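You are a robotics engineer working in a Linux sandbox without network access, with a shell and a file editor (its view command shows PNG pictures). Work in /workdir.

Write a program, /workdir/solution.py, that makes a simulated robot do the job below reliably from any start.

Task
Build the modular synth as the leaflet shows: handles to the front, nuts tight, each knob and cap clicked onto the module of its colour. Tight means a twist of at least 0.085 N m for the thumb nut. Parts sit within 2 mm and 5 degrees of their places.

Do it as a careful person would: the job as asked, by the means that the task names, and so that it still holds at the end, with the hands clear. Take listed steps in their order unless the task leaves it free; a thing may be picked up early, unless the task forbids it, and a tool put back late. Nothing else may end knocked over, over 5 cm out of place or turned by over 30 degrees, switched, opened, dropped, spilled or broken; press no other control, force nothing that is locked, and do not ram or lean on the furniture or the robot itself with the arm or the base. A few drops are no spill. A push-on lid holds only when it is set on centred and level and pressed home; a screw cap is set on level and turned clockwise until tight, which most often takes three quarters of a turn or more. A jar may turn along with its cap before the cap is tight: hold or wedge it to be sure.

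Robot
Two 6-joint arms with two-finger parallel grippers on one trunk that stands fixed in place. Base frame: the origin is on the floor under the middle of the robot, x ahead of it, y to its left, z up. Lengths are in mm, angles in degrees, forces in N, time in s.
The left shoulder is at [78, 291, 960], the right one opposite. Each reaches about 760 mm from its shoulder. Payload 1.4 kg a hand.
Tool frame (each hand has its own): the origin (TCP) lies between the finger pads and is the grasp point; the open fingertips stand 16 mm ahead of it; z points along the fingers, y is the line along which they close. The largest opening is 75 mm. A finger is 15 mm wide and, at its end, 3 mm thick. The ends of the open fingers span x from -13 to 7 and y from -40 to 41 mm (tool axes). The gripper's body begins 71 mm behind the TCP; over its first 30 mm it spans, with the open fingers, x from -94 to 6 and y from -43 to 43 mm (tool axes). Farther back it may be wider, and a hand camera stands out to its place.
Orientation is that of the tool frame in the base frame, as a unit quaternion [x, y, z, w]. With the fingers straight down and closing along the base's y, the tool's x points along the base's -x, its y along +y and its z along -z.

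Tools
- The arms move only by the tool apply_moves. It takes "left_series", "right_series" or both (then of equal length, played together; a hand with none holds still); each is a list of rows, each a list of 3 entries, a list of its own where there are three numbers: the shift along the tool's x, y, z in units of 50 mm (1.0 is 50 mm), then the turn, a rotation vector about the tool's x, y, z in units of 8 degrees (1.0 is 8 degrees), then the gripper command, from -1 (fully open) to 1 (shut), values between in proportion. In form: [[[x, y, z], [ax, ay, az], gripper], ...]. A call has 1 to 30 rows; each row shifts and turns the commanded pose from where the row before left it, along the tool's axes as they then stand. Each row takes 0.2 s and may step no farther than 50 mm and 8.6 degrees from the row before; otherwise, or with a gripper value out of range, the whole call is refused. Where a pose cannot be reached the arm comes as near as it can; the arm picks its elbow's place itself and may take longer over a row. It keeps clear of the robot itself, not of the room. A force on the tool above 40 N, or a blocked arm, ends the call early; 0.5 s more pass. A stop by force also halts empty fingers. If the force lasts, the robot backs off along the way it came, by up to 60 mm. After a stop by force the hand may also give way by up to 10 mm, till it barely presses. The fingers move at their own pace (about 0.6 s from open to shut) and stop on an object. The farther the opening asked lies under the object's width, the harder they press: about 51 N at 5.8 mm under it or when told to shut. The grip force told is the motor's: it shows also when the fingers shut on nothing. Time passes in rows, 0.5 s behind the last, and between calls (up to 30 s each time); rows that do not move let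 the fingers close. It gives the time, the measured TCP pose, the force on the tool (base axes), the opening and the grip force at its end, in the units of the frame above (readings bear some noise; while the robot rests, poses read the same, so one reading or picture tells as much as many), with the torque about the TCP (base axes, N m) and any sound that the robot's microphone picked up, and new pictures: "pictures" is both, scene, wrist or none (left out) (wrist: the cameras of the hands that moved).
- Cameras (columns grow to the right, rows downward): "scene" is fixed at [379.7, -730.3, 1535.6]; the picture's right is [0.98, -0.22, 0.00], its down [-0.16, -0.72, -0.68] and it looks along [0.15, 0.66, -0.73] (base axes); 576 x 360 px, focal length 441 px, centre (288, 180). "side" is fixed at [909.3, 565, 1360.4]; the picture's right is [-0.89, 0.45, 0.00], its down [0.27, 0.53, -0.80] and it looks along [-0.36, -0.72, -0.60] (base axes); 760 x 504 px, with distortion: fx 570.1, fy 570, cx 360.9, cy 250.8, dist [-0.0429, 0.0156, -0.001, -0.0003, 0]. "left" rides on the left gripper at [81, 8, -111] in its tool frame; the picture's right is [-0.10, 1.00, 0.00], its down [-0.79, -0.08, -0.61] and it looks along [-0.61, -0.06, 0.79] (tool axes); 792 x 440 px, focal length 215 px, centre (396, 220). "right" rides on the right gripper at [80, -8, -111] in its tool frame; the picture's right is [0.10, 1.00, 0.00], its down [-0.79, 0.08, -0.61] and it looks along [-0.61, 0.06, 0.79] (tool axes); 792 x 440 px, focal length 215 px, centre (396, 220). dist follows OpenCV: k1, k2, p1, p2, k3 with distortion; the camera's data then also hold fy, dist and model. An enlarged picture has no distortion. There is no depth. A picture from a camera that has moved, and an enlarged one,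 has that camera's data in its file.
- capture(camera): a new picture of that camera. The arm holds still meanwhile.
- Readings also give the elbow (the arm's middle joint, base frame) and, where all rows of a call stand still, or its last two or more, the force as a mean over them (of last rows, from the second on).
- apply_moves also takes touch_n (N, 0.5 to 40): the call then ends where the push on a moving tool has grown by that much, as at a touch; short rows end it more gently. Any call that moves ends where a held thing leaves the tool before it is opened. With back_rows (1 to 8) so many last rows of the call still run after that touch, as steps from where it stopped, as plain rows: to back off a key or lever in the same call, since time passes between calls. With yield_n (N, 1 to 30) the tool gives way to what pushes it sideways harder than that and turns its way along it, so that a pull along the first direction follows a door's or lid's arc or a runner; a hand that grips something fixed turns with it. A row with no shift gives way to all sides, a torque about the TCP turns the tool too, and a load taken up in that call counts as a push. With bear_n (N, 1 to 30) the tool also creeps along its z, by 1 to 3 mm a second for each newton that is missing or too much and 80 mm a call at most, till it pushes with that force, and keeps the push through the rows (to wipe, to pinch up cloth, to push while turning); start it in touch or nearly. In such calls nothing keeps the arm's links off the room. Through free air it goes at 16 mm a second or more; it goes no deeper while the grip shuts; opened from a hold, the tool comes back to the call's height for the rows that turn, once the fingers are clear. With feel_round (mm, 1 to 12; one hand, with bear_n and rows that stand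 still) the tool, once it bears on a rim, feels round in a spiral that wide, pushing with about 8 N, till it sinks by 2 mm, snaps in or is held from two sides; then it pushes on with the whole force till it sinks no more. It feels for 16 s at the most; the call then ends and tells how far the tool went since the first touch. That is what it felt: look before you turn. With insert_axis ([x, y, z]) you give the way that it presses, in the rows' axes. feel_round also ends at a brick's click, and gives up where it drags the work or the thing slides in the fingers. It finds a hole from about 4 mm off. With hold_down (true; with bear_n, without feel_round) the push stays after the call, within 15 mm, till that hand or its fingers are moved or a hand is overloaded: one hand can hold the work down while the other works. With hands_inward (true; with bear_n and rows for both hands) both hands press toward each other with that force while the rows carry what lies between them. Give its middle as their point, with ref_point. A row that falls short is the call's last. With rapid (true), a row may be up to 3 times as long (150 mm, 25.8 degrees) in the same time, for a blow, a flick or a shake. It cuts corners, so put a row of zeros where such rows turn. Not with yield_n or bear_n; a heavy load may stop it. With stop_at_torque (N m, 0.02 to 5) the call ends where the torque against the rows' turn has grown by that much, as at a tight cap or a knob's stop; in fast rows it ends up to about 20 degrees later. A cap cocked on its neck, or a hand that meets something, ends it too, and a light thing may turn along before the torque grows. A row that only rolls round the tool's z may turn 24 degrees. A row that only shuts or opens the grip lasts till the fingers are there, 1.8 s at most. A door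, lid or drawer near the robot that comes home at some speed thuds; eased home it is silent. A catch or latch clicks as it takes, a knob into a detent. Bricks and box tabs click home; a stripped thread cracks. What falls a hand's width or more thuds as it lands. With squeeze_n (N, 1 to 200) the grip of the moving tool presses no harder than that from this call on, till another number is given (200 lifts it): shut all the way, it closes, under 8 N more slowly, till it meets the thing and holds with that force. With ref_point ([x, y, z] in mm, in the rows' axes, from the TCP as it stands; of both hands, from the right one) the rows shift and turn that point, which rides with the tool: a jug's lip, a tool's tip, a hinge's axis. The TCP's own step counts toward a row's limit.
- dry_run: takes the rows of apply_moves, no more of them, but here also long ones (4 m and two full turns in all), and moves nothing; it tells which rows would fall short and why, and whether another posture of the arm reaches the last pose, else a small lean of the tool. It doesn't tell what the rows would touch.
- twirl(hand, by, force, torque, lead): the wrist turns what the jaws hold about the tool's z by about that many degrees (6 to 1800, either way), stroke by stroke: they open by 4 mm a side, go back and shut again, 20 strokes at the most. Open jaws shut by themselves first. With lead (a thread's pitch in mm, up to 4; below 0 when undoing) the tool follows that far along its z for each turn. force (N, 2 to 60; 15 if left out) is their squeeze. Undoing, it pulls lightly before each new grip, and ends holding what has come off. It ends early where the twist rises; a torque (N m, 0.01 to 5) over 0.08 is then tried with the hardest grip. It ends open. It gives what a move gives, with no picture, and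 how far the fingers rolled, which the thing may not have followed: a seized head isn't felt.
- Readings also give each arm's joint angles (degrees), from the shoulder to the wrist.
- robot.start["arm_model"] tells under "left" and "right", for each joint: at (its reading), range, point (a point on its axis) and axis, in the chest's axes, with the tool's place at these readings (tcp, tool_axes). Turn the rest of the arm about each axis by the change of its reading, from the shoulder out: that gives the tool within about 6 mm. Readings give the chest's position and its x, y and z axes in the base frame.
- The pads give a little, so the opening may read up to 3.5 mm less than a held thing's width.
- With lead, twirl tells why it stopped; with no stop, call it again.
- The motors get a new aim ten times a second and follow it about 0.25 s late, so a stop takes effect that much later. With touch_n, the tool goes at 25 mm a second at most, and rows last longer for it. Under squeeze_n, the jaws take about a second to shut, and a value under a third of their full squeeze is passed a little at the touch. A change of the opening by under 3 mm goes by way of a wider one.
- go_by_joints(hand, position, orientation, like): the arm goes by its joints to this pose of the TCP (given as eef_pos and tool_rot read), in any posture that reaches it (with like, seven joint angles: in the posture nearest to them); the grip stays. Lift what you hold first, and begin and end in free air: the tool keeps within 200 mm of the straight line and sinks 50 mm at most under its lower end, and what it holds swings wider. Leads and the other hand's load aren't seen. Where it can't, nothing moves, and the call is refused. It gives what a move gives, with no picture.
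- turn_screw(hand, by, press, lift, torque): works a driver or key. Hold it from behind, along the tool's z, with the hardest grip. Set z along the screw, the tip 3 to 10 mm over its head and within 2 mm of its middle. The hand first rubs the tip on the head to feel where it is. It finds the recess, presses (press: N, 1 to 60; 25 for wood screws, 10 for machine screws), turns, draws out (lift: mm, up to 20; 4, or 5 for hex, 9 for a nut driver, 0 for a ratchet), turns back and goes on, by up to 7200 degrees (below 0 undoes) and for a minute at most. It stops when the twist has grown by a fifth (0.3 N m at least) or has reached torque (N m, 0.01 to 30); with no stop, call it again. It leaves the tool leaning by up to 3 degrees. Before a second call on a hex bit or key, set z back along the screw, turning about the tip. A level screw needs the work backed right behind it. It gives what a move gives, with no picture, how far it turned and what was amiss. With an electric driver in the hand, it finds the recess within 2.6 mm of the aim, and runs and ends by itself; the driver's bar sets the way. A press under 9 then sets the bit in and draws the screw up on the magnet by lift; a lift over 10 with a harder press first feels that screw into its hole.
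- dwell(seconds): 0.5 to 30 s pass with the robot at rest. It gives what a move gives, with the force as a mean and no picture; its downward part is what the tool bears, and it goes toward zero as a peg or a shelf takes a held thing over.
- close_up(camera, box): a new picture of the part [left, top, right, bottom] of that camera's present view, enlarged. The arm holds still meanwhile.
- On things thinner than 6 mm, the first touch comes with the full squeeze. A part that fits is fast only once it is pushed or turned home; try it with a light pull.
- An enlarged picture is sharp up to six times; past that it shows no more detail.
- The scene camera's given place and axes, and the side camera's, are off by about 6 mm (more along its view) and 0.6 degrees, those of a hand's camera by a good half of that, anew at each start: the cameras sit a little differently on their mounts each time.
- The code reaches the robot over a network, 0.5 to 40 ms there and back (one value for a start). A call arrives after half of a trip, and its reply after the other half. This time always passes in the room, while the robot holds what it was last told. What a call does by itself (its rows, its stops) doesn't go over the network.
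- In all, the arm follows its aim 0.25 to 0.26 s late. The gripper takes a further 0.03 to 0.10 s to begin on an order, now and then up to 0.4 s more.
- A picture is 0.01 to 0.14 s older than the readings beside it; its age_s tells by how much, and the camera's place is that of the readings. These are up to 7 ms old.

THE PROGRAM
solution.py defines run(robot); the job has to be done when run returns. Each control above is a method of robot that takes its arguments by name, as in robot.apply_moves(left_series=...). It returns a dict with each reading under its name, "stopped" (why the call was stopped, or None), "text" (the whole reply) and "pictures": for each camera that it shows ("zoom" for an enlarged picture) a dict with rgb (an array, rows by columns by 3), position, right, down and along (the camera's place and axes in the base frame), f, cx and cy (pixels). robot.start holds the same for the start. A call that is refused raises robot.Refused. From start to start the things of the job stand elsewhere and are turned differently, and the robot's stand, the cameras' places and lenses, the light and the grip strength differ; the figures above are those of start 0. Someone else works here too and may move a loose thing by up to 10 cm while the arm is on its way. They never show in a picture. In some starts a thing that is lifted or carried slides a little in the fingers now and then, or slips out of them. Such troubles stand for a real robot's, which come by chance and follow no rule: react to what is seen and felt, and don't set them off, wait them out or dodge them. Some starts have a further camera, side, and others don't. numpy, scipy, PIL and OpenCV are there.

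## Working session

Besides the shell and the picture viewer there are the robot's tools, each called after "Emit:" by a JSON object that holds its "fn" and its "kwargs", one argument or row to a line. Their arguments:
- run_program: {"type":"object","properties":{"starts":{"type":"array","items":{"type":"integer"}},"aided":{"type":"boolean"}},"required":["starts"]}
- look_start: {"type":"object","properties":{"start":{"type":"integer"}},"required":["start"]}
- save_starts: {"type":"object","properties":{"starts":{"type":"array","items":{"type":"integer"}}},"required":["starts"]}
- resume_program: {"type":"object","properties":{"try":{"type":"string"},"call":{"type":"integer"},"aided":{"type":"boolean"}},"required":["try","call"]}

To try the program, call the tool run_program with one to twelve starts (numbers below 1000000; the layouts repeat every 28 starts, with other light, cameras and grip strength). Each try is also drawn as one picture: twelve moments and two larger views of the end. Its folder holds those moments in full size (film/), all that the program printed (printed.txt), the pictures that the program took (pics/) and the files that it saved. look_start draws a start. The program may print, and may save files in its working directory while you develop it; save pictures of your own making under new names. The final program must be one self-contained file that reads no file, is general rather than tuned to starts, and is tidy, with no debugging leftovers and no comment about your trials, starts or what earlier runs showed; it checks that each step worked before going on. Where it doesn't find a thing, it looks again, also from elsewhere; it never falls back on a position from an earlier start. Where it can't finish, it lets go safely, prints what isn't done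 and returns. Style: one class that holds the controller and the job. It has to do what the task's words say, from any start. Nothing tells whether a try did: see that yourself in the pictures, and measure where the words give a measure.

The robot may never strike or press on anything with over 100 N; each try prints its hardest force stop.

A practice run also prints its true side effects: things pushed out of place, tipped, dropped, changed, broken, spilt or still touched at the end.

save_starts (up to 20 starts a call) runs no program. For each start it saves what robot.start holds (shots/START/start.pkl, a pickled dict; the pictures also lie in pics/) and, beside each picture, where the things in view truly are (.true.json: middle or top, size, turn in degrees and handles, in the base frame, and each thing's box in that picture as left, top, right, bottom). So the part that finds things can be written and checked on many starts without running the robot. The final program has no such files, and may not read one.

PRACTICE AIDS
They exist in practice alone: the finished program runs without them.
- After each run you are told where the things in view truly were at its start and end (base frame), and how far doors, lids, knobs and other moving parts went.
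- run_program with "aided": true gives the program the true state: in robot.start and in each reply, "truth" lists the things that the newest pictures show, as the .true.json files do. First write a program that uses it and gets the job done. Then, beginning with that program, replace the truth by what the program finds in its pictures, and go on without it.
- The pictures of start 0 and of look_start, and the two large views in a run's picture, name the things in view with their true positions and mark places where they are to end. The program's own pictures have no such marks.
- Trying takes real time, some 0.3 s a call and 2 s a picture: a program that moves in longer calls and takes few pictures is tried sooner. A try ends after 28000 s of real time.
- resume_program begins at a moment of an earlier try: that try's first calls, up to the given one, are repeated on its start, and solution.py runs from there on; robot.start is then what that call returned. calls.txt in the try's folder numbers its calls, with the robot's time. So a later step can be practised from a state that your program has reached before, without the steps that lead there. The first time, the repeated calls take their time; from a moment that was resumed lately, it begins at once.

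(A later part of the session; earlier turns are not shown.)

```bash
cd /workdir && cat src/g_core.py
```

```text
# ---------------------------------------------------------------- the job

# Tool poses of the left arm as x, y, z, heading and lean; the right arm mirrors them.
PARKED = (230, 360, 1000, 0, 15)
LOOKOUTS = [(360, 220, 950, 0, 2), (500, 200, 960, 0, 25), (460, 60, 920, -10, 22), (510, 360, 920, 10, 25),
            (330, 110, 900, -10, 10), (350, 380, 900, 10, 10), (300, 120, 920, -10, -2), (300, 380, 920, 10, -2)]

SLIDE = np.array([1, 1, 0, 0, 0, 0.6])  # how a thing on the table may move unseen
SLIP = np.array([0.6, 0.4, 1.2, 1, 2, 1])  # one in the fingers
LOOSE = np.array([1, 1, 1, 1.5, 1.5, 1])  # one that was let go on the synth
SEATED = np.array([0.5, 0.5, 0.15, 0.1, 0.1, 0.35])  # one that is home
ANYWHERE = np.array([100, 100, 0.2, 0.1, 0.1, 50])
FLAT = 0.02  # the steepest slope of a part that lies flat
TIGHT = 0.085  # N m: the least twist of a tight nut
REGRIP = 5.0  # the cost of setting a part down on its way, on the scale of strain()


def insist(condition, trouble):
    if not condition:
        raise RuntimeError(trouble)


class SynthBuilder:
    """The controller and the job. A step that goes wrong raises RuntimeError and is then tried anew."""

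    def __init__(self, robot):
        self.robot, self.reading, self.heard = robot, robot.start, ""
        self.nodes, self.spread = [], np.zeros((0, 0))
        self.table = self.add("table", None, level(z=robot.start["chest position"][2] - 220), [0, 0, 30, 0, 0, 0])
        self.lost = self.add("lost", self.table, np.eye(4), np.zeros(6))
        self.arms = [self.new_arm(hand) for hand in SIDE]
        self.kit = [self.add(name, None, np.eye(4), ANYWHERE) for name in ["case", *(step[0] for step in LEAFLET)]]
        self.case = self.kit[0]
        self.steps = [Record(name=name, host=self.named(host)[0], seat=seat, part=None, done=False)
                      for name, host, seat in LEAFLET]
        self.seen_free = np.zeros((len(LAYERS), *TRUNK.shape), bool)
        self.wood_votes, self.clutter = 0 * TRUNK, 0 * TRUNK
        self.top = self.bare = self.lane = TRUNK < 0
        self.best_look_at_wall, self.bench, self.setbacks = 0.0, np.eye(4), []
        self.chance = np.random.default_rng(0)

    # ------------------------------------------------------------ what is where
    # Arms, cameras and things form a tree of poses, and one Kalman filter holds the doubt about them all.
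    # A thing's parent is the table, a tool or what it is mounted on; one that isn't found has none.
    # One that is no longer seen hangs under "lost", so that the arms still keep clear of its last place.

    def add(self, name, parent, local, doubt):
        kind = KINDS.get(name)
        node = Record(slot=slice(len(self.spread), len(self.spread) + 6), name=name, kind=kind,
                      shape=kind and kind.shape, axis=UP)
        self.spread = np.pad(self.spread, (0, 6))
        self.nodes.append(node)
        self.attach(node, parent, local, doubt)
        return node

    def attach(self, node, parent, local, doubt):
        node.parent, node.local = parent, local
        self.spread[node.slot] = self.spread[:, node.slot] = 0
        self.loosen(node, doubt)

    def hand_over(self, thing, parent, doubt):
        self.attach(thing, parent, inv(self.where(parent)) @ self.where(thing), doubt)

    def loosen(self, node, doubt):
        """Adds doubt, given along and about the parent's axes; how a round thing is spun doesn't matter."""
        axes = both(node.local[:3, :3].T)
        axes[5] *= not (node.kind and node.kind.round)
        self.spread[node.slot, node.slot] += axes * np.square(doubt) @ axes.T

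    def new_arm(self, hand):
        picture = self.reading["pictures"][hand]
        axes = Rotation.from_matrix(np.c_[picture["right"], picture["down"], picture["along"]]).as_matrix()
        arm = Record(hand=hand, side=SIDE[hand], lens=view_of(picture), opening=75.0, held=None, parked=False)
        arm.foot = frame(self.reading["chest position"] + ARM_FOOT * [1, arm.side, 1])
        arm.aim = arm.angles = joints_of(inv(arm.foot) @ self.read_pose(arm))
        arm.base = self.add("base", None, arm.foot, [12, 12, 12, 0.5, 0.8, 0.5])
        arm.joints = self.add("joints", arm.base, np.eye(4), [0.6, 0.6, 0.6, 2.5, 2.5, 2])
        arm.joints.offsets, arm.joints.arm = np.zeros(6), arm
        arm.tool = self.add("tool", arm.joints, np.eye(4), WOBBLE)
        arm.camera = self.add("camera", arm.tool, inv(self.read_pose(arm)) @ frame(picture["position"], axes),
                              [3, 3, 4, 0.35, 0.35, 0.35])
        return arm

    def read_pose(self, arm):
        axes = Rotation.from_quat(self.reading[arm.hand + "_tool_rot"]).as_matrix()
        return frame(self.reading[arm.hand + "_eef_pos"], axes)

    def named(self, name):
        return [thing for thing in self.kit if thing.name == name]

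    def placed(self, thing):
        return not self.missing(thing) and (not thing.parent.kind or self.placed(thing.parent))

    def missing(self, thing):
        return not thing.parent or thing.parent is self.lost

    def known(self, *but):
        return [thing for thing in self.kit if self.placed(thing) and all(thing is not other for other in but)]

    def loose(self, *but):
        return [thing for thing in self.known(self.case, *but) if thing.parent is self.table]

    def footing(self, thing):
        return thing if thing.parent is self.table else self.case

    def mounted(self, host):
        return [step.part for step in self.steps if step.done and step.host is host]

    def where(self, node):
        local = links_of(node.arm.angles + node.offsets)[2] if node.name == "joints" else node.local
        return self.where(node.parent) @ local if node.parent else local

    def slopes(self, node, place):
        """How each unknown nudges a place that rides on the node."""
        slopes = np.zeros((6, len(self.spread)))
        while node:
            if node.name == "joints":
                base = self.where(node.parent)
                points, axes, _ = links_of(node.arm.angles + node.offsets)
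                slopes[:, node.slot] = turning(carry(base, points), axes @ base[:3, :3].T, place)
            else:
                pose = self.where(node)
                slopes[:, node.slot] = np.c_[both(pose[:3, :3])[:, :3], turning(pose[:3, 3], pose[:3, :3].T, place)]
            node = node.parent
        return slopes

    def correct(self, steps):
        for node in self.nodes:
            step = steps[node.slot]
            if node.name == "joints":
                node.offsets = node.offsets + step
            else:
                node.local = node.local @ frame(step[:3], rot(step[3:]))

    def seen_from(self, arm, thing):
        return inv(self.where(arm.camera)) @ self.where(thing)

    def expect(self, arm, thing):
        """The thing's pose in the camera's frame, how the unknowns change it, and its covariance in a picture."""
        guess, place = self.seen_from(arm, thing), self.where(thing)[:3, 3]
        slopes = both(self.where(arm.camera)[:3, :3].T) @ (self.slopes(thing, place) - self.slopes(arm.camera, place))
        length, breadth, _ = np.maximum(np.ptp(thing.shape.corners, axis=0), 30)
        ranging = 0.003 if thing.shape.size > 80 else 0.006
        errors = np.c_[both(guess[:3, :3]) * [0.08, 0.08, 0.15, 25 / breadth, 25 / length, 15 / max(length, breadth)],
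                       np.r_[ranging * guess[:3, 3], 0, 0, 0]]
        return guess, slopes, slopes @ self.spread @ slopes.T + errors @ errors.T

    def believe(self, arm, thing, fit):
        """Corrects all poses so that the camera sees the thing as it was fitted."""
        guess, slopes, spread = self.expect(arm, thing)
        gain = self.spread @ slopes.T @ inv(spread)
        noise = (np.eye(6) - slopes @ gain) @ gap(fit.pose, guess)
        for _ in range(3):
            surprise = gap(fit.pose, self.seen_from(arm, thing)) - noise
            self.correct(gain @ np.linalg.pinv(slopes @ gain, 0.02) @ surprise)
        self.spread -= gain @ (spread - inv(fit.trust)) @ gain.T
        self.spread = (self.spread + self.spread.T) / 2

    # ------------------------------------------------------------ measuring

    def close_up(self, arm, points, margin):
        """A close-up that frames points of the camera's frame, with a margin in mm."""
        points = (points[:, None] + margin * np.array([[1, 1, 0], [-1, -1, 0]])).reshape(-1, 3)
        places = np.clip(pixels(arm.lens, points), 0, arm.lens.size)
        half = arm.lens.size / 2 / np.clip((arm.lens.size / (np.ptp(places, axis=0) + 1)).min(), 1.01, 6)
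        middle = np.clip((places.min(0) + places.max(0)) / 2, half, arm.lens.size - half)
        reply = self.robot.close_up(camera=arm.hand, box=np.r_[middle - half, middle + half].tolist())
        return view_of(reply["pictures"]["zoom"])

    def views_of(self, arm, shape, pose, blockers, margin):
        """A close-up of the whole of a shape at a pose in the camera's frame, and of its halves if that is coarse."""
        points = outline(arm.lens, shape, pose, blockers).points
        if len(points) < 8:
            points = shape.points
        views = [self.close_up(arm, carry(pose, points), margin)]
        if views[0].f < 2.5 * arm.lens.f and margin < 12:
            length = points[:, np.ptp(points, axis=0).argmax()]
            half = length > (length.min() + length.max()) / 2
            views += [self.close_up(arm, carry(pose, part), 3) for part in (points[half], points[~half])]
        return views

    def hand_blockers(self, arm, margin):
        tool, half = self.seen_from(arm, arm.tool), self.width(arm) / 2
        return [(PALM, tool, margin)] + [(FINGERS[side], tool @ level(y=side * half), margin) for side in FINGERS]

    def blockers(self, arm, things):
        """What may hide parts of some things from an arm's camera."""
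        place = self.where(things[0])[:3, 3]
        others = [(other.shape, self.seen_from(arm, other), 2.5 if other is arm.held else -0.3)
                  for other in self.known(*things)
                  if norm(self.where(other)[:3, 3] - place) < 60 + other.shape.size + things[0].shape.size]
        return others if things[0] is arm.tool else self.hand_blockers(arm, 0.8) + others

    def match(self, arm, thing, views=None, most=(60, 30)):
        """Fits the outline of a thing and its large parts near where it is expected; most limits shift and turn."""
        guess, _, spread = self.expect(arm, thing)
        reach = min(2 + 3 * np.sqrt(np.diag(spread)[:2].max()), most[0])
        turn = min(2 * np.sqrt(guess[:3, 2] @ spread[3:, 3:] @ guess[:3, 2]), most[1])
        stride = 200 / max(thing.shape.size, 15)
        yaws = stride * np.arange(-round(turn / stride), round(turn / stride) + 1)
        parts = [part for part in self.mounted(thing) if not part.kind.small]
        shape = joined([(thing.shape, np.eye(4)), *((part.shape, part.local) for part in parts)])
        blockers = self.blockers(arm, [thing, *parts])
        shown = views or self.views_of(arm, shape, guess, blockers, reach + 1)
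        fit = locate(shown, shape, guess, inv(spread), reach, yaws, blockers)
        if reach > 11 and not views and fit.share > 0.3 and shown[0].f < 5 * arm.lens.f:
            shown = self.views_of(arm, shape, fit.pose, blockers, 6)
            fit = refine(shown, shape, fit.pose, guess, inv(spread), blockers, (8, 5, 3, 1.5, 1))
        step, enough = gap(fit.pose, guess), min(0.5 + 0.02 * reach, 0.77) * (0.8 if parts else 1)
        if "knob" in thing.name and thing.kind.righting is None and thing.parent is not self.table:
            scored(fit, ignored=KNOB_COLOURS)  # its rim hardly shows on a panel of its own colour
        mistaken = thing.parent is self.table and thing.kind.small and any(
            other.kind.small and norm((self.seen_from(arm, other) - fit.pose)[:3, 3]) < 12 for other in self.loose(thing))
        fit.good = fit.share > enough and fit.seen > 30 and step @ inv(spread) @ step < 5 ** 2 and not mistaken
        return fit

    def measure(self, arm, thing, views=None):
        fit = self.match(arm, thing, views)
        if fit.good:
            self.believe(arm, thing, fit)
        return fit.good

    def follow(self, arm, thing):
        """Measures a thing that may have moved a little since it was last seen; a mounted module goes with the case."""
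        if not thing.kind.small and any(step.done and step.part is thing for step in self.steps):
            thing = self.case
        for doubt in (0.4, 2, 6):
            if thing.parent is arm.tool:
                self.loosen(thing, doubt * SLIP)
            else:
                self.loosen(self.footing(thing), doubt * SLIDE)
                self.loosen(arm.tool, min(doubt / 2, 2) * WOBBLE)
            if self.measure(arm, thing):
                return True
        return False

    def track(self, arm, *things):
        for thing in things:
            if not self.follow(arm, thing) and not (thing.parent.kind and self.find_on_host(arm, thing)):
                self.lose(thing)
                raise RuntimeError(f"the {thing.name} is not seen where it was expected")

    def lose(self, thing):
        """Has a thing on the table sought anew."""
        if thing.parent is self.table:
            thing.parent = self.lost

    def find_on_host(self, arm, part):
        """Measures how a part sits on what bears it. One that isn't fast and isn't seen there counts as gone."""
        self.track(arm, part.parent)
        for doubt in (0, 4):
            self.loosen(part, doubt * LOOSE)
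            if self.measure(arm, part):
                return True
        if not any(step.done and step.part is part for step in self.steps):
            self.unseat(part)
            part.parent = None
        return False

    def review_modules(self, arm, last):
        """Measures anew where the mounted modules sit, for they have some play on their studs."""
        for module in sorted(self.mounted(self.case), key=lambda part: part is last):
            if "module" in module.name:
                self.loosen(module, SEATED)
                fit = self.match(arm, module)
                if fit.good and (fit.share > 0.8 or module is last):
                    self.believe(arm, module, fit)

    def unseat(self, part):
        for step in self.steps:
            if step.part is part:
                step.part = None

    def find_fingers(self, arm):
        """Learns where the camera sits on the hand, from the fingers at three openings."""
        found = 0
        for opening in (70, 40, 14):
            self.jaws(arm, opening)
            arm.tool.shape = shape_of(finger_solids(self.width(arm)), 0.6)
            view = self.close_up(arm, carry(self.seen_from(arm, arm.tool), [[0, 0, -5]]), 6)
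            found += self.measure(arm, arm.tool, [view])
        return found > 0

    # ------------------------------------------------------------ moving

    def take(self, reply):
        """Follows the readings; the farther an arm has moved, the less is known of its wobble."""
        self.reading = reply
        self.heard += str(reply.get("heard", ""))
        for arm in self.arms:
            angles = joints_of(inv(arm.foot) @ self.read_pose(arm))
            angles = np.clip(arm.angles, angles - PLAY, angles + PLAY)
            kept = 0.85 * np.exp(-norm(angles - arm.angles) / 40)
            arm.angles, arm.tool.local = angles, nudged(np.eye(4), kept * gap(arm.tool.local, np.eye(4)))
            self.spread[arm.tool.slot] *= kept
            self.spread[:, arm.tool.slot] *= kept
            self.loosen(arm.tool, WOBBLE * np.sqrt(1 - kept ** 2))

    def width(self, arm):
        return self.reading[arm.hand + "_grip_width"]

    def push(self, arm):
        return self.reading[arm.hand + "_contact_force"][2]

    def twist(self, arm):
        return self.reading[arm.hand + "_torque"][2]

    def angles_for(self, arm, poses, straightest=LOWEST_JOINTS[2]):
        return joints_of(inv(self.where(arm.base)) @ poses, straightest + arm.joints.offsets[2]) - arm.joints.offsets

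    def pose_at(self, arm, angles):
        return self.where(arm.base) @ links_of(angles + arm.joints.offsets)[2]

    def send(self, arm, aims, rest=0, **options):
        """Plays rows that take the motors through aims, given as joint angles, and then rows of rest."""
        path = [arm.aim]
        for aim in aims:
            path += list(np.linspace(path[-1], aim, rows_for(path[-1], aim, "rapid" in options) + 1)[1:])
        path += path[-1:] * rest
        for first in range(0, len(path) - 1, 30):
            part = path[first:first + 31]
            steps = [inv(links_of(a)[2]) @ links_of(b)[2] for a, b in zip(part, part[1:])]
            rows = [[(step[:3, 3] / 50).round(9).tolist(), (turn_of(step) / 8).round(9).tolist(),
                     1 - arm.opening / 37.5] for step in steps]
            self.take(self.robot.apply_moves(**{arm.hand + "_series": rows}, **options))
            stop = self.reading["stopped"]
            arm.aim = arm.angles if stop else part[-1]
            if stop and "stop_at_torque" in options and "force" not in stop:
                return
            insist(not stop, f"the {arm.hand} arm was stopped: {stop}")

    def move(self, arm, route, pace, rest=1, lead=1.0, wait=0, **options):
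        """Takes the tool along a route at so many mm a row; each joint's aim leads it by its dead band."""
        stops, turn = [self.where(arm.tool), *route], 18 if "rapid" in options else 7.6
        poses = np.array([pose for a, b in zip(stops, stops[1:]) for pose in between(a, b, pace, turn)])
        path = np.clip(self.angles_for(arm, poses @ inv(arm.tool.local)), LOWEST_JOINTS - 3, HIGHEST_JOINTS + 3)
        ahead, aims = np.clip(arm.aim - arm.angles, -DEAD_BAND, DEAD_BAND), [arm.aim] * wait
        for angles, step in zip(path, np.diff([arm.angles, *path], axis=0)):
            ahead = ahead + lead * np.minimum(abs(step) / (0.6 * DEAD_BAND), 1) * (np.sign(step) * DEAD_BAND - ahead)
            aims.append(angles + ahead)
        self.send(arm, aims, rest, **options)
        if self.push(arm) < TOUCH and (arm.opening or arm.held):
            # The motors' true aims drift, but in free air they lie within the dead bands.
            drift = np.clip(arm.aim, arm.angles - DEAD_BAND, arm.angles + DEAD_BAND) - arm.aim
            arm.aim = arm.aim + drift - 0.6 * np.clip(drift, -0.5, 0.5)

    def jaws(self, arm, opening, squeeze=200):
        arm.opening = min(opening, 75)
        self.send(arm, [], rest=1, squeeze_n=squeeze)

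    def rise(self, arm, height, pace=5):
        self.move(arm, [up(self.where(arm.tool), height)], pace)

    def travel(self, arm, goal):
        """Takes the tool up, across and down to a goal, with the other arm out of the way."""
        for other in self.arms:
            if other is not arm:
                self.park(other)
        arm.parked = False
        self.cross(arm, goal)

    def cross(self, arm, goal):
        ends = np.array([self.where(arm.tool), goal])
        straightest = np.minimum(self.angles_for(arm, ends)[:, 2], 50)
        terrain = grown(np.maximum(self.terrain(but=arm.held), self.clutter), 12)
        cloud = hand_cloud(round(max(arm.opening, self.width(arm))))
        if arm.held:
            cloud = np.vstack([cloud, carry(arm.held.local, arm.held.kind.cloud)])
        for height in self.table.local[2, 3] + np.arange(50, 250, 15):
            ends[:, 2, 3] = np.maximum(ends[:, 2, 3], height)
            first, last = np.clip(self.angles_for(arm, ends, straightest), LOWEST_JOINTS, HIGHEST_JOINTS)
            count = 2 * int(norm((last - first) * [1, 1, 1, 0.5, 0.5, 0.5]) / 4.5) + 3
            path = np.array([self.pose_at(arm, angles) for angles in np.linspace(first, last, count)])
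            if headroom(terrain, path, cloud).min() > 12:
                break
        self.move(arm, [*path[::2], goal], pace=38)

    def station(self, arm, x, y, z, heading, lean):
        return tool_at((x, y * arm.side, z), heading * arm.side, lean)

    def park(self, arm):
        if not arm.parked:
            self.cross(arm, self.station(arm, *PARKED))
            arm.parked = True
```

```bash
cd /workdir && python ov.py 035_18 | head -80; ls runs/035_start18 runs/035_start18/film; cat runs/035_start18/printed.txt | head -30; cat tmp/y9.py
```

```text
##### 035_18x86
  61 survey missing []
61 FORCED yellow 14 56 16.23766681664625: <yellow l h-0 l56 e86>xx v-1.6e133
92 FORCED red 14 52 13.065201753848399: <red l h23 l52 e75> v0.4e108
119 FORCED blue 14 56 14.87247901752146: <blue r h-1 l56 e105> v-2.2e135
151 CASE: 59.7 [651.4 -102.5 -6 ] -> [502 -80 -6 ] ('right', '[-34 -109 53] h-0 
  !!! 183 c246 the fingers didnt close on the board [ place_case stow shift pick grasp insist]
  202 survey missing []
202 CASE: 59.8 [651.9 -101.8 -6 ] -> [502 -80 -6 ] ('right', '[-34 -109 53] h-0  <board l h-80 l32 e46> v4.6e107xxx
  !!! 246 c312 the board is not seen where it was expected [ place_case stow shift track]xxx
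  256 survey missing []
256 CASE: 49.8 [652 -101.7 -6 ] -> [502 -80 -6 ] ('right', '[-34 -109 53] h-0 l2 <blue r h45 l24 e58> v-1.3e102 <nut l h-30 l20 e56> v-0.6e74
  359 survey missing [] <case r h-6 l28 e56>x
392 board:
  !!! 392 c432 no hand can bring the board from where it was seen to its seat [ mount fetch]
  419 survey missing []
419 board:
  !!! 419 c474 no hand can bring the board from where it was seen to its seat [ mount fetch]
  431 survey missing []
431 board:
  !!! 431 c495 no hand can bring the board from where it was seen to its seat [ mount fetch]
  443 survey missing []
443 board:
  !!! 443 c516 no hand can bring the board from where it was seen to its seat [ mount fetch]x
  455 survey missing []
455 board:
  !!! 455 c539 no hand can bring the board from where it was seen to its seat [ mount fetch]xxx
  468 survey missing []
468 board:
  !!! 468 c567 no hand can bring the board from where it was seen to its seat [ mount fetch]x
  482 survey missing []
482 board:
  !!! 482 c590 no hand can bring the board from where it was seen to its seat [ mount fetch]
482 END calls 590 real 797
runs/035_start18:
calls.pkl
calls.txt
ck203.pkl
ck266.pkl
ck329.pkl
ck432.pkl
ck474.pkl
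ck495.pkl
ck516.pkl
ck539.pkl
ck567.pkl
ck590.pkl
film
film.png
log.pkl
o.txt
pics
printed.txt
solution.py

runs/035_start18/film:
00_0s.png
01_24s.png
02_48s.png
03_74s.png
04_98s.png
05_125s.png
06_149s.png
07_188s.png
08_240s.png
09_313s.png
10_394s.png
11_487s.png
forced yellow module 14 56 ok [ 5.4 -1.5  0.3  0.  -0.  -1.5]
forced red module 14 52 ok [ 1.4 -2.4  0.6  0.   0.   0.1]
forced blue module 14 56 ok [ 4.2 -0.9 -0.7 -0.  -0.  -0.2]
Setback: the fingers didn't close on the board.
lose board 246
Setback: the board is not seen where it was expected.
lose board 392
Setback: no hand can bring the board from where it was seen to its seat.
lose board 419
Setback: no hand can bring the board from where it was seen to its seat.
lose board 431
Setback: no hand can bring the board from where it was seen to its seat.
lose board 443
Setback: no hand can bring the board from where it was seen to its seat.
lose board 455
Setback: no hand can bring the board from where it was seen to its seat.
lose board 468
Setback: no hand can bring the board from where it was seen to its seat.
lose board 482
Setback: no hand can bring the board from where it was seen to its seat.

def experiment(b):
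    b.attempt(b.get_ready)
    gc=SynthBuilder.grip_costs;force=[None]
    def grip_costs(s,thing,poses,care,terrain=None):
        c=gc(s,thing,poses,care,terrain)
        if force[0] and len(poses)==1 and care==0.3 and 'module' in thing.name:
            w,l=force[0];ok=np.array([(g.width==50)==(w==50) and abs(np.degrees(np.arccos(min(1,-g.pose[2,2])))-l)<1 for g in thing.kind.grips]);c=np.where(ok,c,np.inf)
        return c
    SynthBuilder.grip_costs=grip_costs
    mods=[t for t in b.loose() if 'module' in t.name]
    flipped=[t for t in mods if abs(yaw_of(t.local))>120]
    far=sorted(mods,key=lambda t:-np.hypot(t.local[0,3]-60,abs(t.local[1,3])-300))
    jobs=[(flipped[0],50,l) for l in (48,40,44)] if flipped else [(far[0],14,56),(far[1],14,52),(far[2],14,56)]
    def job(t,w,l,same):
        force[0]=w,l
        try: p=b.plan(t,level(450,0,b.table.local[2,3])@b.step_for(t).seat,direct=False)
        finally: force[0]=None
        say('=== FORCED',t.name,w,l,p.cost)
        if np.isfinite(p.cost):
            if same: p.rest=level(25)@b.where(t)
            b.shift(p);_print('forced',t.name,w,l,'ok',gap(b.where(t),p.rest).round(1))
        else: _print('forced',t.name,w,l,'no plan')
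    for k,(t,w,l) in enumerate(jobs): b.attempt(job,t,w,l,w==50 and k<2)
    b.attempt(b.place_case)
    n=3+int(b.reading['clock'])%2
    if not all(b.attempt(b.mount,s) for s in b.steps[:n]): return
    ba=SynthBuilder.barred;old=b.where(b.case)
    SynthBuilder.barred=lambda s,t,place=None:(t.name==b.steps[n].name and norm(((s.where(s.case) if place is None else place)-old)[:2,3])<(15 if place is None else 55)) or ba(s,t,place)
    ok=all(b.attempt(b.mount,s) for s in b.steps[n:5])
    _print('mounted',ok,'slid with',n,gap(b.where(b.case),old).round())
    b.survey(least=8);_print('missing',[t.name for t in b.kit if b.missing(t)])
    b.attempt(b.withdraw)
_wrap('lose',lambda s,t:(say('LOSE',t.name,s.where(t)[:2,3].round()),_print('lose',t.name,round(s.reading['clock']))))
```

View /workdir/runs/035_start18/film.png

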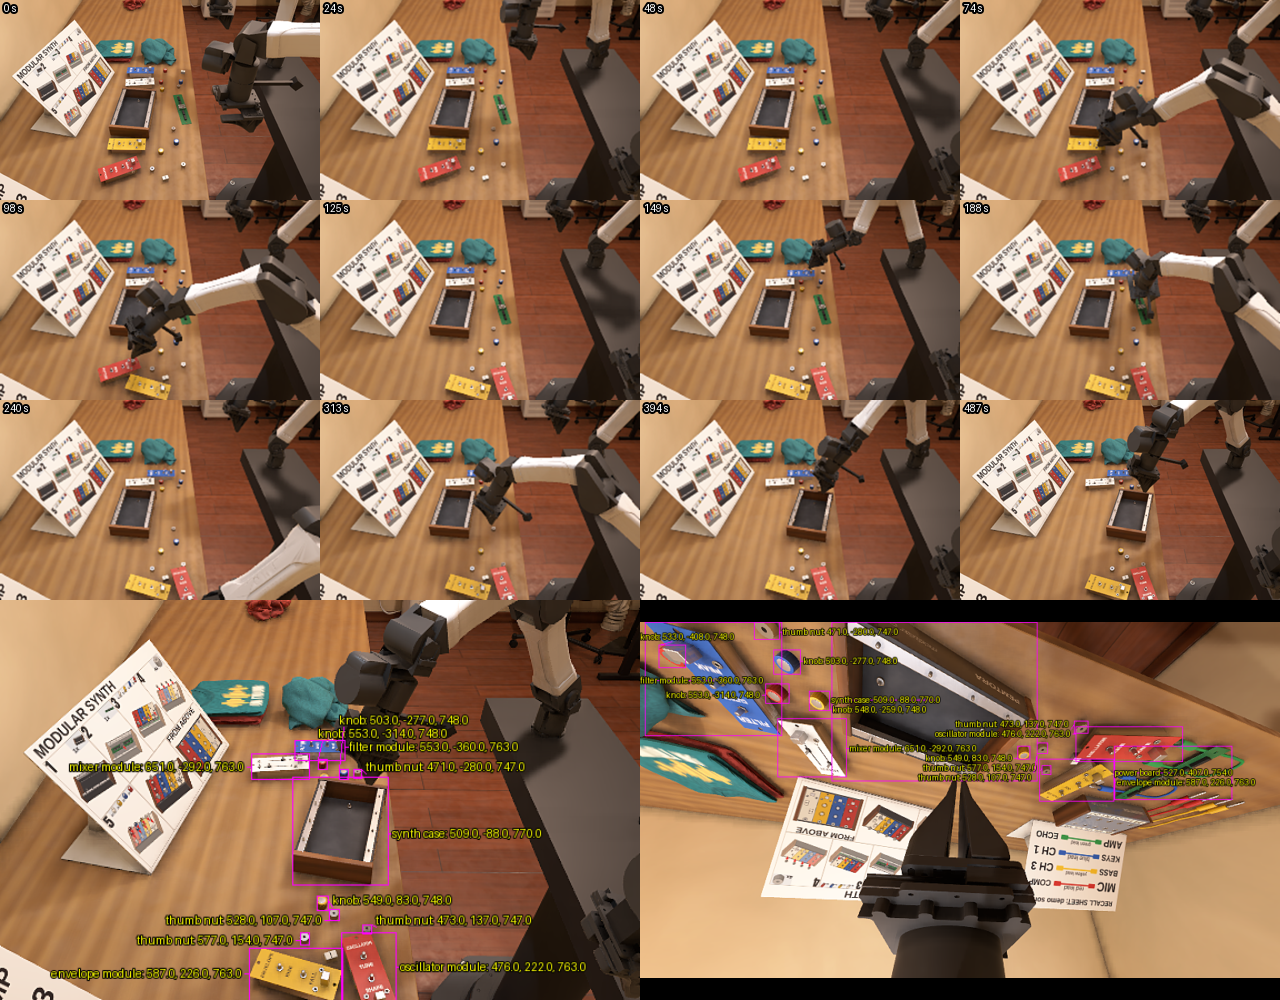

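```bash
cd /workdir && cat lg.sh; ./lg.sh 035_start18 150 262 | cut -c1-220 | head -120
```

```text
#!/bin/bash
# lg.sh RUN t0 t1 [width]
awk -v a=$2 -v b=$3 '$1>=a && $1<=b' runs/*${1/_/_start}/o.txt | grep -v "CHECKP\|  front\|chart" | sed 's/SURVEY.*MISSING/SURVEY MISSING/; s/   */ /g; s/\[ /[/g' | cut -c1-${4:-110}awk: fatal: cannot open file `runs/*035_startstart18/o.txt' for reading: No such file or directory
```

```bash
cd /workdir && ./lg.sh 035_18 150 262 200 | head -150; cat lv.py; cat dev.py
```

```text
151 #151 r blue module sh 0.99 n 543 sur 0.8 d [2.4 -0.1 -0.1 -0.1 -0.2 0. ]
151 === CASE
151 PLAN CASE 59.7 [651.4 -102.5 739. 0. 0.1 -6. ] -> [502. -80. 739. 0. 0.1 -6. ] ('right', '[-34. -109. 53.] h-0 l28')
151 PLAN board [458. -146.] 22.2 left [457. -143. 758.] h-80 l32 rest [568. 404. 739. 0. 0. 90.]
169 #152 l board sh 0.89 n 1681 sur 2.0 d [0. -1.2 2.5 -0.8 0.4 -0.1]
171 #153 l board sh 0.89 n 1750 sur 1.2 d [0.3 0.4 -0.3 -0.2 0.2 0.1]
172 #154 l board sh 0.88 n 1717 sur 0.7 d [-0.1 0.3 0. -0.1 0.2 0.1]
173 #155 l board sh 0.89 n 1711 sur 1.8 d [0.3 0. 1. -0.1 0.2 -0. ]
175 #156 l board sh 0.89 n 1778 sur 1.3 d [0.2 0.2 -0.7 -0.1 0.3 0. ]
176 #157 l board sh 0.91 n 1779 sur 2.1 d [0.3 -0.2 1.2 -0.2 0.1 0. ]
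178 #158 l board sh 0.86 n 1679 sur 0.8 d [-0.1 0.5 -0.2 0. 0.1 0.1]
179 #159 l board sh 0.92 n 1826 sur 1.3 d [0.6 -0.1 0.6 -0.1 0.1 -0.1]
181 #160 l board sh 0.89 n 1790 sur 3.2 d [-1.4 0.3 -1.5 -0. 0.3 -0.1]
182 #161 l board sh 0.92 n 1800 sur 2.4 d [0.6 -0.4 1.3 -0.1 0.2 0.1]
183 !!! SETBACK call 246 Setback: the fingers didn't close on the board. ['attempt', 'place_case', 'stow', 'shift', 'pick', 'grasp', 'insist']
202 #162 wide right
202 #163 r board sh 0.97 n 1026 sur 1.8 d [-0.3 -0.9 1.3 0.3 0.4 -0.1]
202 #164 r nut sh 0.92 n 110 sur 1.3 d [1.7 -0.1 -0.1 -0.2 -0. -0.1]
202 #165 r blue knob sh 0.96 n 137 sur 0.9 d [0.2 0.2 0.5 0.4 -0.1 -0. ]
202 #166 r nut sh 0.96 n 119 sur 0.4 d [0. -0.1 0.3 -0.1 0.2 -0. ]
202 #167 r yellow knob sh 0.95 n 109 sur 0.6 d [-0.1 -0.2 0.2 0.4 -0.3 -0. ]
202 #168 r yellow knob sh 0.97 n 167 sur 1.1 d [-1.1 0.1 0.6 -0.6 -0.4 -0.1]
202 #169 r case sh 0.88 n 863 sur 1.1 d [-0.1 -0.1 -0.8 -0. 0.2 0. ]
202 #170 r red module sh 0.94 n 794 sur 1.0 d [-0.9 -2.2 0.9 -0. 0.1 0.1]
202 #171 r blue module sh 0.89 n 575 sur 0.7 d [-1.1 0.7 0.1 0. -0. 0.1]
202 #172 r white module sh 0.85 n 729 sur 0.6 d [-1.2 0.7 0.7 -0.1 -0. -0. ]
202 #173 r yellow module sh 0.83 n 556 sur 0.7 d [-0.9 -0.1 0.6 0.2 -0. -0.1]
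202 SURVEY MISSING [] z 739.8
202 === CASE
202 PLAN CASE 59.8 [651.9 -101.8 739.8 -0. 0.1 -6. ] -> [502. -80. 739.8 -0. 0.1 -6. ] ('right', '[-34. -109. 53.] h-0 l28')
202 PLAN board [458. -145.] 23.7 left [458. -142. 759.] h-80 l32 rest [520. 404. 739.8 0. 0. 90. ]
224 #175 l board sh 0.88 n 1684 sur 0.7 d [0.6 0.1 -0.2 -0.3 0.2 0.1]
226 #176 l board sh 0.92 n 1729 sur 1.5 d [-0.3 -0.4 1. -0. 0.1 -0.1]
228 #177 l board sh 0.90 n 1722 sur 1.2 d [-0.1 -0. 0.8 -0.1 0. 0. ]
229 #178 l board sh 0.93 n 1861 sur 2.3 d [-0.2 0.4 -1.4 0.1 0.3 -0. ]
230 grasped board l [456. -142. 761.] h-80 l32 F [0.2, -0.6, 2.9] Tz 0.03 w 27.0 elb 46.0
230 in hand [-1.3 0. 1.3 -0.2 0.2 -0.1]
232 #179 l board sh 0.87 n 1474 sur 0.7 d [-1.2 -0.5 -0.1 -0.2 0. 0.1]
238 #180 l board sh 0.84 n 1464 sur 0.3 d [0. -0. -0. -0. 0. -0.1]
241 lowered 4.6 [4.6 2.2] l [521. 406. 765.] h0 l33 F [-3.9, -0.2, 8.9] Tz 0.0 w 27.0 elb 107.0
246 #181 l board BAD sh 0.86 n 1660 sur 7.3 d [0. -1.6 7.7 -3.9 -0.1 1. ]
246 #182 l board BAD sh 0.86 n 1663 sur 6.7 d [-0.1 -1.6 7.6 -3.9 -0.1 1. ]
246 #183 l board BAD sh 0.87 n 1677 sur 5.4 d [-0.2 -1.7 7.5 -3.9 -0. 1. ]
246 LOSE board [525. 406.]
246 !!! SETBACK call 312 Setback: the board is not seen where it was expected. ['attempt', 'place_case', 'stow', 'shift', 'track']
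256 #184 wide left
256 #185 l cap sh 0.90 n 153 sur 0.8 d [-1.1 0.5 0.9 0.1 0.6 -0.1]
256 #186 l yellow module sh 0.94 n 598 sur 0.5 d [-0.3 -0.2 0.5 0.2 -0. 0. ]
256 #187 l nut sh 0.98 n 136 sur 0.8 d [0.1 0.2 -0.4 0.4 0.1 0. ]
256 #188 l board BAD sh 0.80 n 501 sur 5.0 d [-4.9 -0.6 3.5 -2.5 -0.3 1. ]
256 #189 l board BAD sh 0.60 n 365 sur 2.2 d [-15.4 0.1 1. -1.3 0.1 1.1]
256 #190 l board BAD sh 0.40 n 241 sur 0.4 d [-21.7 0.5 0.4 -0.1 -0. 1. ]
256 #191 l board sh 0.83 n 507 sur 0.1 d [-0.1 0. -0.2 0. -0. -0. ]
256 SURVEY MISSING [] z 740.0
256 === CASE
256 PLAN CASE 49.8 [652. -101.7 739.9 -0. 0.1 -6. ] -> [502. -80. 739.9 -0. 0.1 -6. ] ('right', '[-34. -109. 53.] h-0 l28')
256 PLAN blue knob [490. 38.] 7.0 right [488. 36. 759.] h45 l24 rest [496. -280. 740. 0. 0. 0.]
import sys,pickle,cv2,numpy as np,glob
def sheet(ims,cols,scale,out='/workdir/tmp/a.png'):
    ims=[cv2.resize(i,None,fx=scale,fy=scale,interpolation=cv2.INTER_AREA if scale<1 else cv2.INTER_CUBIC) for i in ims]
    h=max(i.shape[0] for i in ims);w=max(i.shape[1] for i in ims)
    M=np.zeros((h*((len(ims)+cols-1)//cols),w*cols,3),np.uint8)
    for k,i in enumerate(ims): M[k//cols*h:k//cols*h+i.shape[0],k%cols*w:k%cols*w+i.shape[1]]=i
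    cv2.imwrite(out,M[...,::-1])
def label(im,t,s=0.8):
    im=np.ascontiguousarray(im).copy();cv2.putText(im,t,(5,25),0,s,(0,0,0),5);cv2.putText(im,t,(5,25),0,s,(255,255,0),2);return im
def rundir(d):
    if '_' in d and 'start' not in d: return glob.glob('/workdir/runs/*'+d.replace('_','_start'))[0]
    return glob.glob(f'/workdir/runs/{d}*')[0]
def getlog(d):
    f=open(rundir(d)+'/log.pkl','rb');L=[]
    while True:
        try: L.append(pickle.load(f))
        except Exception: return L[0] if isinstance(L[0],list) else L
if __name__=='__main__':
    # lv.py run cols scale idx[.view][r] ...
    L=getlog(sys.argv[1]);ims=[]
    for a in sys.argv[4:] or map(str,range(len(L))):
        raw=a.endswith('r');a=a.rstrip('r').split('.');e=L[int(a[0])]
        for k,v in enumerate(e['views']):
            if len(a)>1 and int(a[1])!=k: continue
            im=cv2.imdecode(v['png'],1)
            for j,P,hit in e['marks']:
                if j==k and not raw:
                    for p,h in zip(P,hit): cv2.circle(im,tuple(int(round(c*16)) for c in p),14,(0,255,0) if h else (255,0,255),-1,cv2.LINE_AA,4)
            ims.append(label(im,f"{a[0]}.{k} {e['hand']} {e['name']} {e['share']:.2f}"))
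    sheet(ims,int(sys.argv[2]),float(sys.argv[3]))
import zlib,pickle,sys,glob,json,time,os
sys.path.insert(0,'/workdir')
from lv import sheet,label,getlog,rundir
if os.path.exists('/workdir/tmp/a.png'): os.remove('/workdir/tmp/a.png')
open('/workdir/tmp/all.py','w').write(''.join(open(f).read() for f in sorted(glob.glob('/workdir/src/[a-w]_*.py'))))
exec(compile(open('/workdir/tmp/all.py').read(),'/workdir/tmp/all.py','exec'))
np.set_printoptions(precision=2,suppress=True,linewidth=200)
def draw(view,fit,im=None,k=1):
    if im is None: im=cv2.resize(view.rgb,None,fx=k,fy=k,interpolation=cv2.INTER_CUBIC)
    for v,line,off,hit in fit.marks:
        if v is not view: continue
        P=(pixels(view,carry(fit.pose,line.points))+.5)*k-.5
        for p,h in zip(P,hit): cv2.circle(im,tuple(int(round(a*16)) for a in p),12,(0,255,0) if h else (255,0,255),-1,cv2.LINE_AA,4)
    return im
def unpack(v):
    return view_of(dict(rgb=cv2.imdecode(v['png'],1),f=v['f'],cx=v['centre'][0]+.5,cy=v['centre'][1]+.5))
def blockers_of(e):
    B=inv(e['cam']);T=B@e['tool']
    return [(PALM,T,.8)]+[(FINGERS[s],T@level(y=s*e['width']/2),.8) for s in (1,-1)]+[(KINDS[n].shape,B@P,-.3) for n,P in e['others']]
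def ck(run,n=None):
    fs=sorted(glob.glob(rundir(run)+'/ck*.pkl'),key=lambda f:int(f.split('ck')[-1][:-4]))
    b=SynthBuilder.__new__(SynthBuilder);b.__dict__.update(pickle.loads(zlib.decompress(open(fs[0] if n is None else rundir(run)+f'/ck{n}.pkl','rb').read())))
    for t in b.kit: t.kind=[KINDS[t.name],*TIPPED.get(t.name,[])][getattr(t,"ki",0)];t.shape=t.kind.shape
    return b
def p6(T): return np.r_[T[:3,3],turn_of(T)].round(1)
def hl(T): return f"{T[:3,3].round()} h{np.degrees(np.arctan2(-T[0,1],T[1,1])):.0f} l{-np.degrees(np.arcsin(np.clip(T[2,0],-1,1))):.0f}"
def truth_of(s):
    seen={}
    for f in glob.glob(f'/workdir/shots/{s}/**/*.true.json',recursive=True):
        for t in json.load(open(f))['things']: seen[(t['name'],tuple(t['centre']))]=t
    return list(seen.values())
def scene_of(e):
    P=e['cam']@e['guess'];B=inv(e['cam']);T=B@e['tool'];parts=[];bl=[(PALM,T,.8)]+[(FINGERS[s],T@level(y=s*e['width']/2),.8) for s in (1,-1)]
    for n,Q in e['others']:
        seats=[s for nn,h,s in LEAFLET if nn==n and h=='case']
        loc=inv(P)@Q;K=KINDS[n]
        held=min(norm((Q@g.pose)[:3,3]-e['tool'][:3,3]) for g in K.grips)<9 and e['width']<K.grips[0].width+2
        if e['name']=='case' and not K.small and seats and norm(loc[:3,3]-seats[0][:3,3])<3: parts.append((K.shape,loc))
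        elif norm(Q[:3,3]-P[:3,3])<60+K.shape.size+KINDS[e['name']].shape.size: bl.append((K.shape,B@Q,2.5 if held else -.3))
    return joined([(KINDS[e['name']].shape,np.eye(4))]+parts),bl
```

```bash
cd /workdir && cat src/f_maps.py; python lv.py 035_18 2 0.8 181.0r 184.0r 180.0r 161.0r
```

```text
# ---------------------------------------------------------------- maps of the table

CELL = 2.0
CORNER = np.array([100.0, -640.0])
GRID = np.stack(np.meshgrid(CORNER[0] + CELL * np.arange(390), CORNER[1] + CELL * np.arange(640), 0.0,
                            indexing="ij"), -1)[:, :, 0]
LAYERS = (0, 15, 30, 50, 75, 110, 160)
TRUNK = np.where(GRID[..., 0] < 180, 250.0, 0.0).astype(np.float32)  # the room that the robot itself takes


def disc(radius):
    steps = CELL * np.arange(-int(radius / CELL), int(radius / CELL) + 1)
    return (np.hypot(steps, steps[:, None]) <= radius).astype(np.uint8)


def grown(chart, radius):
    return cv2.dilate(chart.astype(np.float32), disc(radius)).astype(chart.dtype)


def without_specks(chart, radius):
    return cv2.morphologyEx(chart.astype(np.float32), cv2.MORPH_OPEN, disc(radius)).astype(chart.dtype)


def fill(chart, points, value):
    """Sets the cells under the convex hull of some points."""
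    hull = cv2.convexHull(np.round((points[:, 1::-1] - CORNER[::-1]) / CELL * 16).astype(np.int32))
    return cv2.fillConvexPoly(chart, hull, value, shift=4)


def footprint(points):
    return fill(np.zeros(GRID.shape[:2], np.uint8), points, 1) > 0


def chart_at(chart, points):
    cells = np.clip(np.rint((points[..., :2] - CORNER) / CELL), 0, np.array(chart.shape) - 1).astype(np.int32)
    return chart[cells[..., 0], cells[..., 1]]


def headroom(terrain, poses, cloud):
    """For each pose, the least height of a cloud of points over a chart of heights."""
    parts = (carry(part, cloud) for part in np.array_split(poses, len(poses) // 200 + 1))
    return np.concatenate([(points[..., 2] - chart_at(terrain, points)).min(-1) for points in parts])


def tinted(shades, tint):
    """Where shades, the logarithms of colours less those of the table's wood, show a tint."""
    red, green, blue = np.moveaxis(shades, -1, 0)
    redness, yellowness = red - green, green - blue
    return {"wood": (abs(redness) < 0.11) & (abs(yellowness + 0.06) < 0.2) & (abs(green + 0.25) < 0.6),
            "red": (redness > 0.35) & (red > -0.9),
            "yellow": (yellowness > 0.3) & (redness < 0.15),
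            "blue": (yellowness < -0.6) & (redness < -0.35),
            "green": (redness < -0.5) & (yellowness > -0.3),
            "white": (blue > 0.5) & (red > -0.05) & (redness > -0.4),
            "metal": (abs(redness + 0.15) < 0.25) & (abs(yellowness + 0.25) < 0.37),
            "dark": (red < -0.5) & (abs(redness + 0.12) < 0.42)}[tint]


def top_rim(kind):
    length, breadth, height = kind.face
    return np.c_[ring(0, 0, 0.42) * [length, breadth], np.full(32, height)]


def tint_share(view, shades, kind, pose):
    """How much of the rim of a small part's top, at a pose in the camera's frame, has its tint."""
    return tinted(sample(shades, pixels(view, carry(pose, top_rim(kind)))[None]), kind.tint).mean()


def peaks_of(chart, least, count):
    """The rows and columns of the highest points of a chart that stand apart."""
    chart, peaks = chart.copy(), []
    while chart.max() > least and len(peaks) < count:
        peaks.append(np.unravel_index(chart.argmax(), chart.shape))
        chart[norm(GRID - GRID[peaks[-1]], axis=2) < 22] = least
    return peaks


def patches_in(mask, length, breadth):
    """Poses on the table at which a mask is likely to hold a rectangle of this size."""
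    reach = int(np.hypot(length, breadth) / 2 / CELL) + 8
    offsets = CELL * np.stack(np.mgrid[-reach:reach + 1, -reach:reach + 1], -1)
    yaws, scores = range(-90, 90, 5), []
    for yaw in yaws:
        beyond = (abs(offsets @ level(yaw=yaw)[:2, :2]) - [length / 2, breadth / 2]).max(-1)
        core, rim = beyond < 0, abs(beyond - 7) < 5
        scores.append(cv2.filter2D(mask.astype(np.float32), -1, core / core.sum() - rim / rim.sum()))
    turns = np.argmax(scores, 0)
    return [level(*GRID[peak], yaws[turns[peak]]) for peak in peaks_of(np.max(scores, 0), 0.4, 3)]


def behind_edge(woodiness):
    """The cells behind the table's front edge: the line that has the most wood behind it and the least in front."""
    lines = []
    for slope in np.arange(-0.25, 0.25, 0.01):
        depth = GRID[..., 0] - slope * GRID[..., 1]
        sums = np.histogram(depth, 150, (180, 480), weights=woodiness)[0].cumsum()
        scores = sums[16:] - 2 * sums[8:-8] + sums[:-16]
        lines.append((scores.max(), slope, 198 + 2 * scores.argmax()))
    _, slope, edge = max(lines)
    return GRID[..., 0] - slope * GRID[..., 1] > edge


def spots_in(shades, free):
    """Places where something of a small part's size stands out from a view from above."""
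    around = cv2.medianBlur(np.clip(128 + 50 * shades, 0, 255).astype(np.uint8), 27) / 50 - 128 / 50
    red, green, blue = np.moveaxis(shades - around, -1, 0)
    contrast = np.sqrt(green ** 2 + 9 * (red - green) ** 2 + 9 * (green - blue) ** 2)
    contrast = without_specks(cv2.GaussianBlur(np.minimum(contrast, 0.8), (0, 0), 0.7), 5)
    blobs = cv2.GaussianBlur(contrast, (0, 0), 2) - cv2.GaussianBlur(contrast, (0, 0), 8)
    return [GRID[peak] for peak in peaks_of(blobs * free, 0.12, 35)]
```

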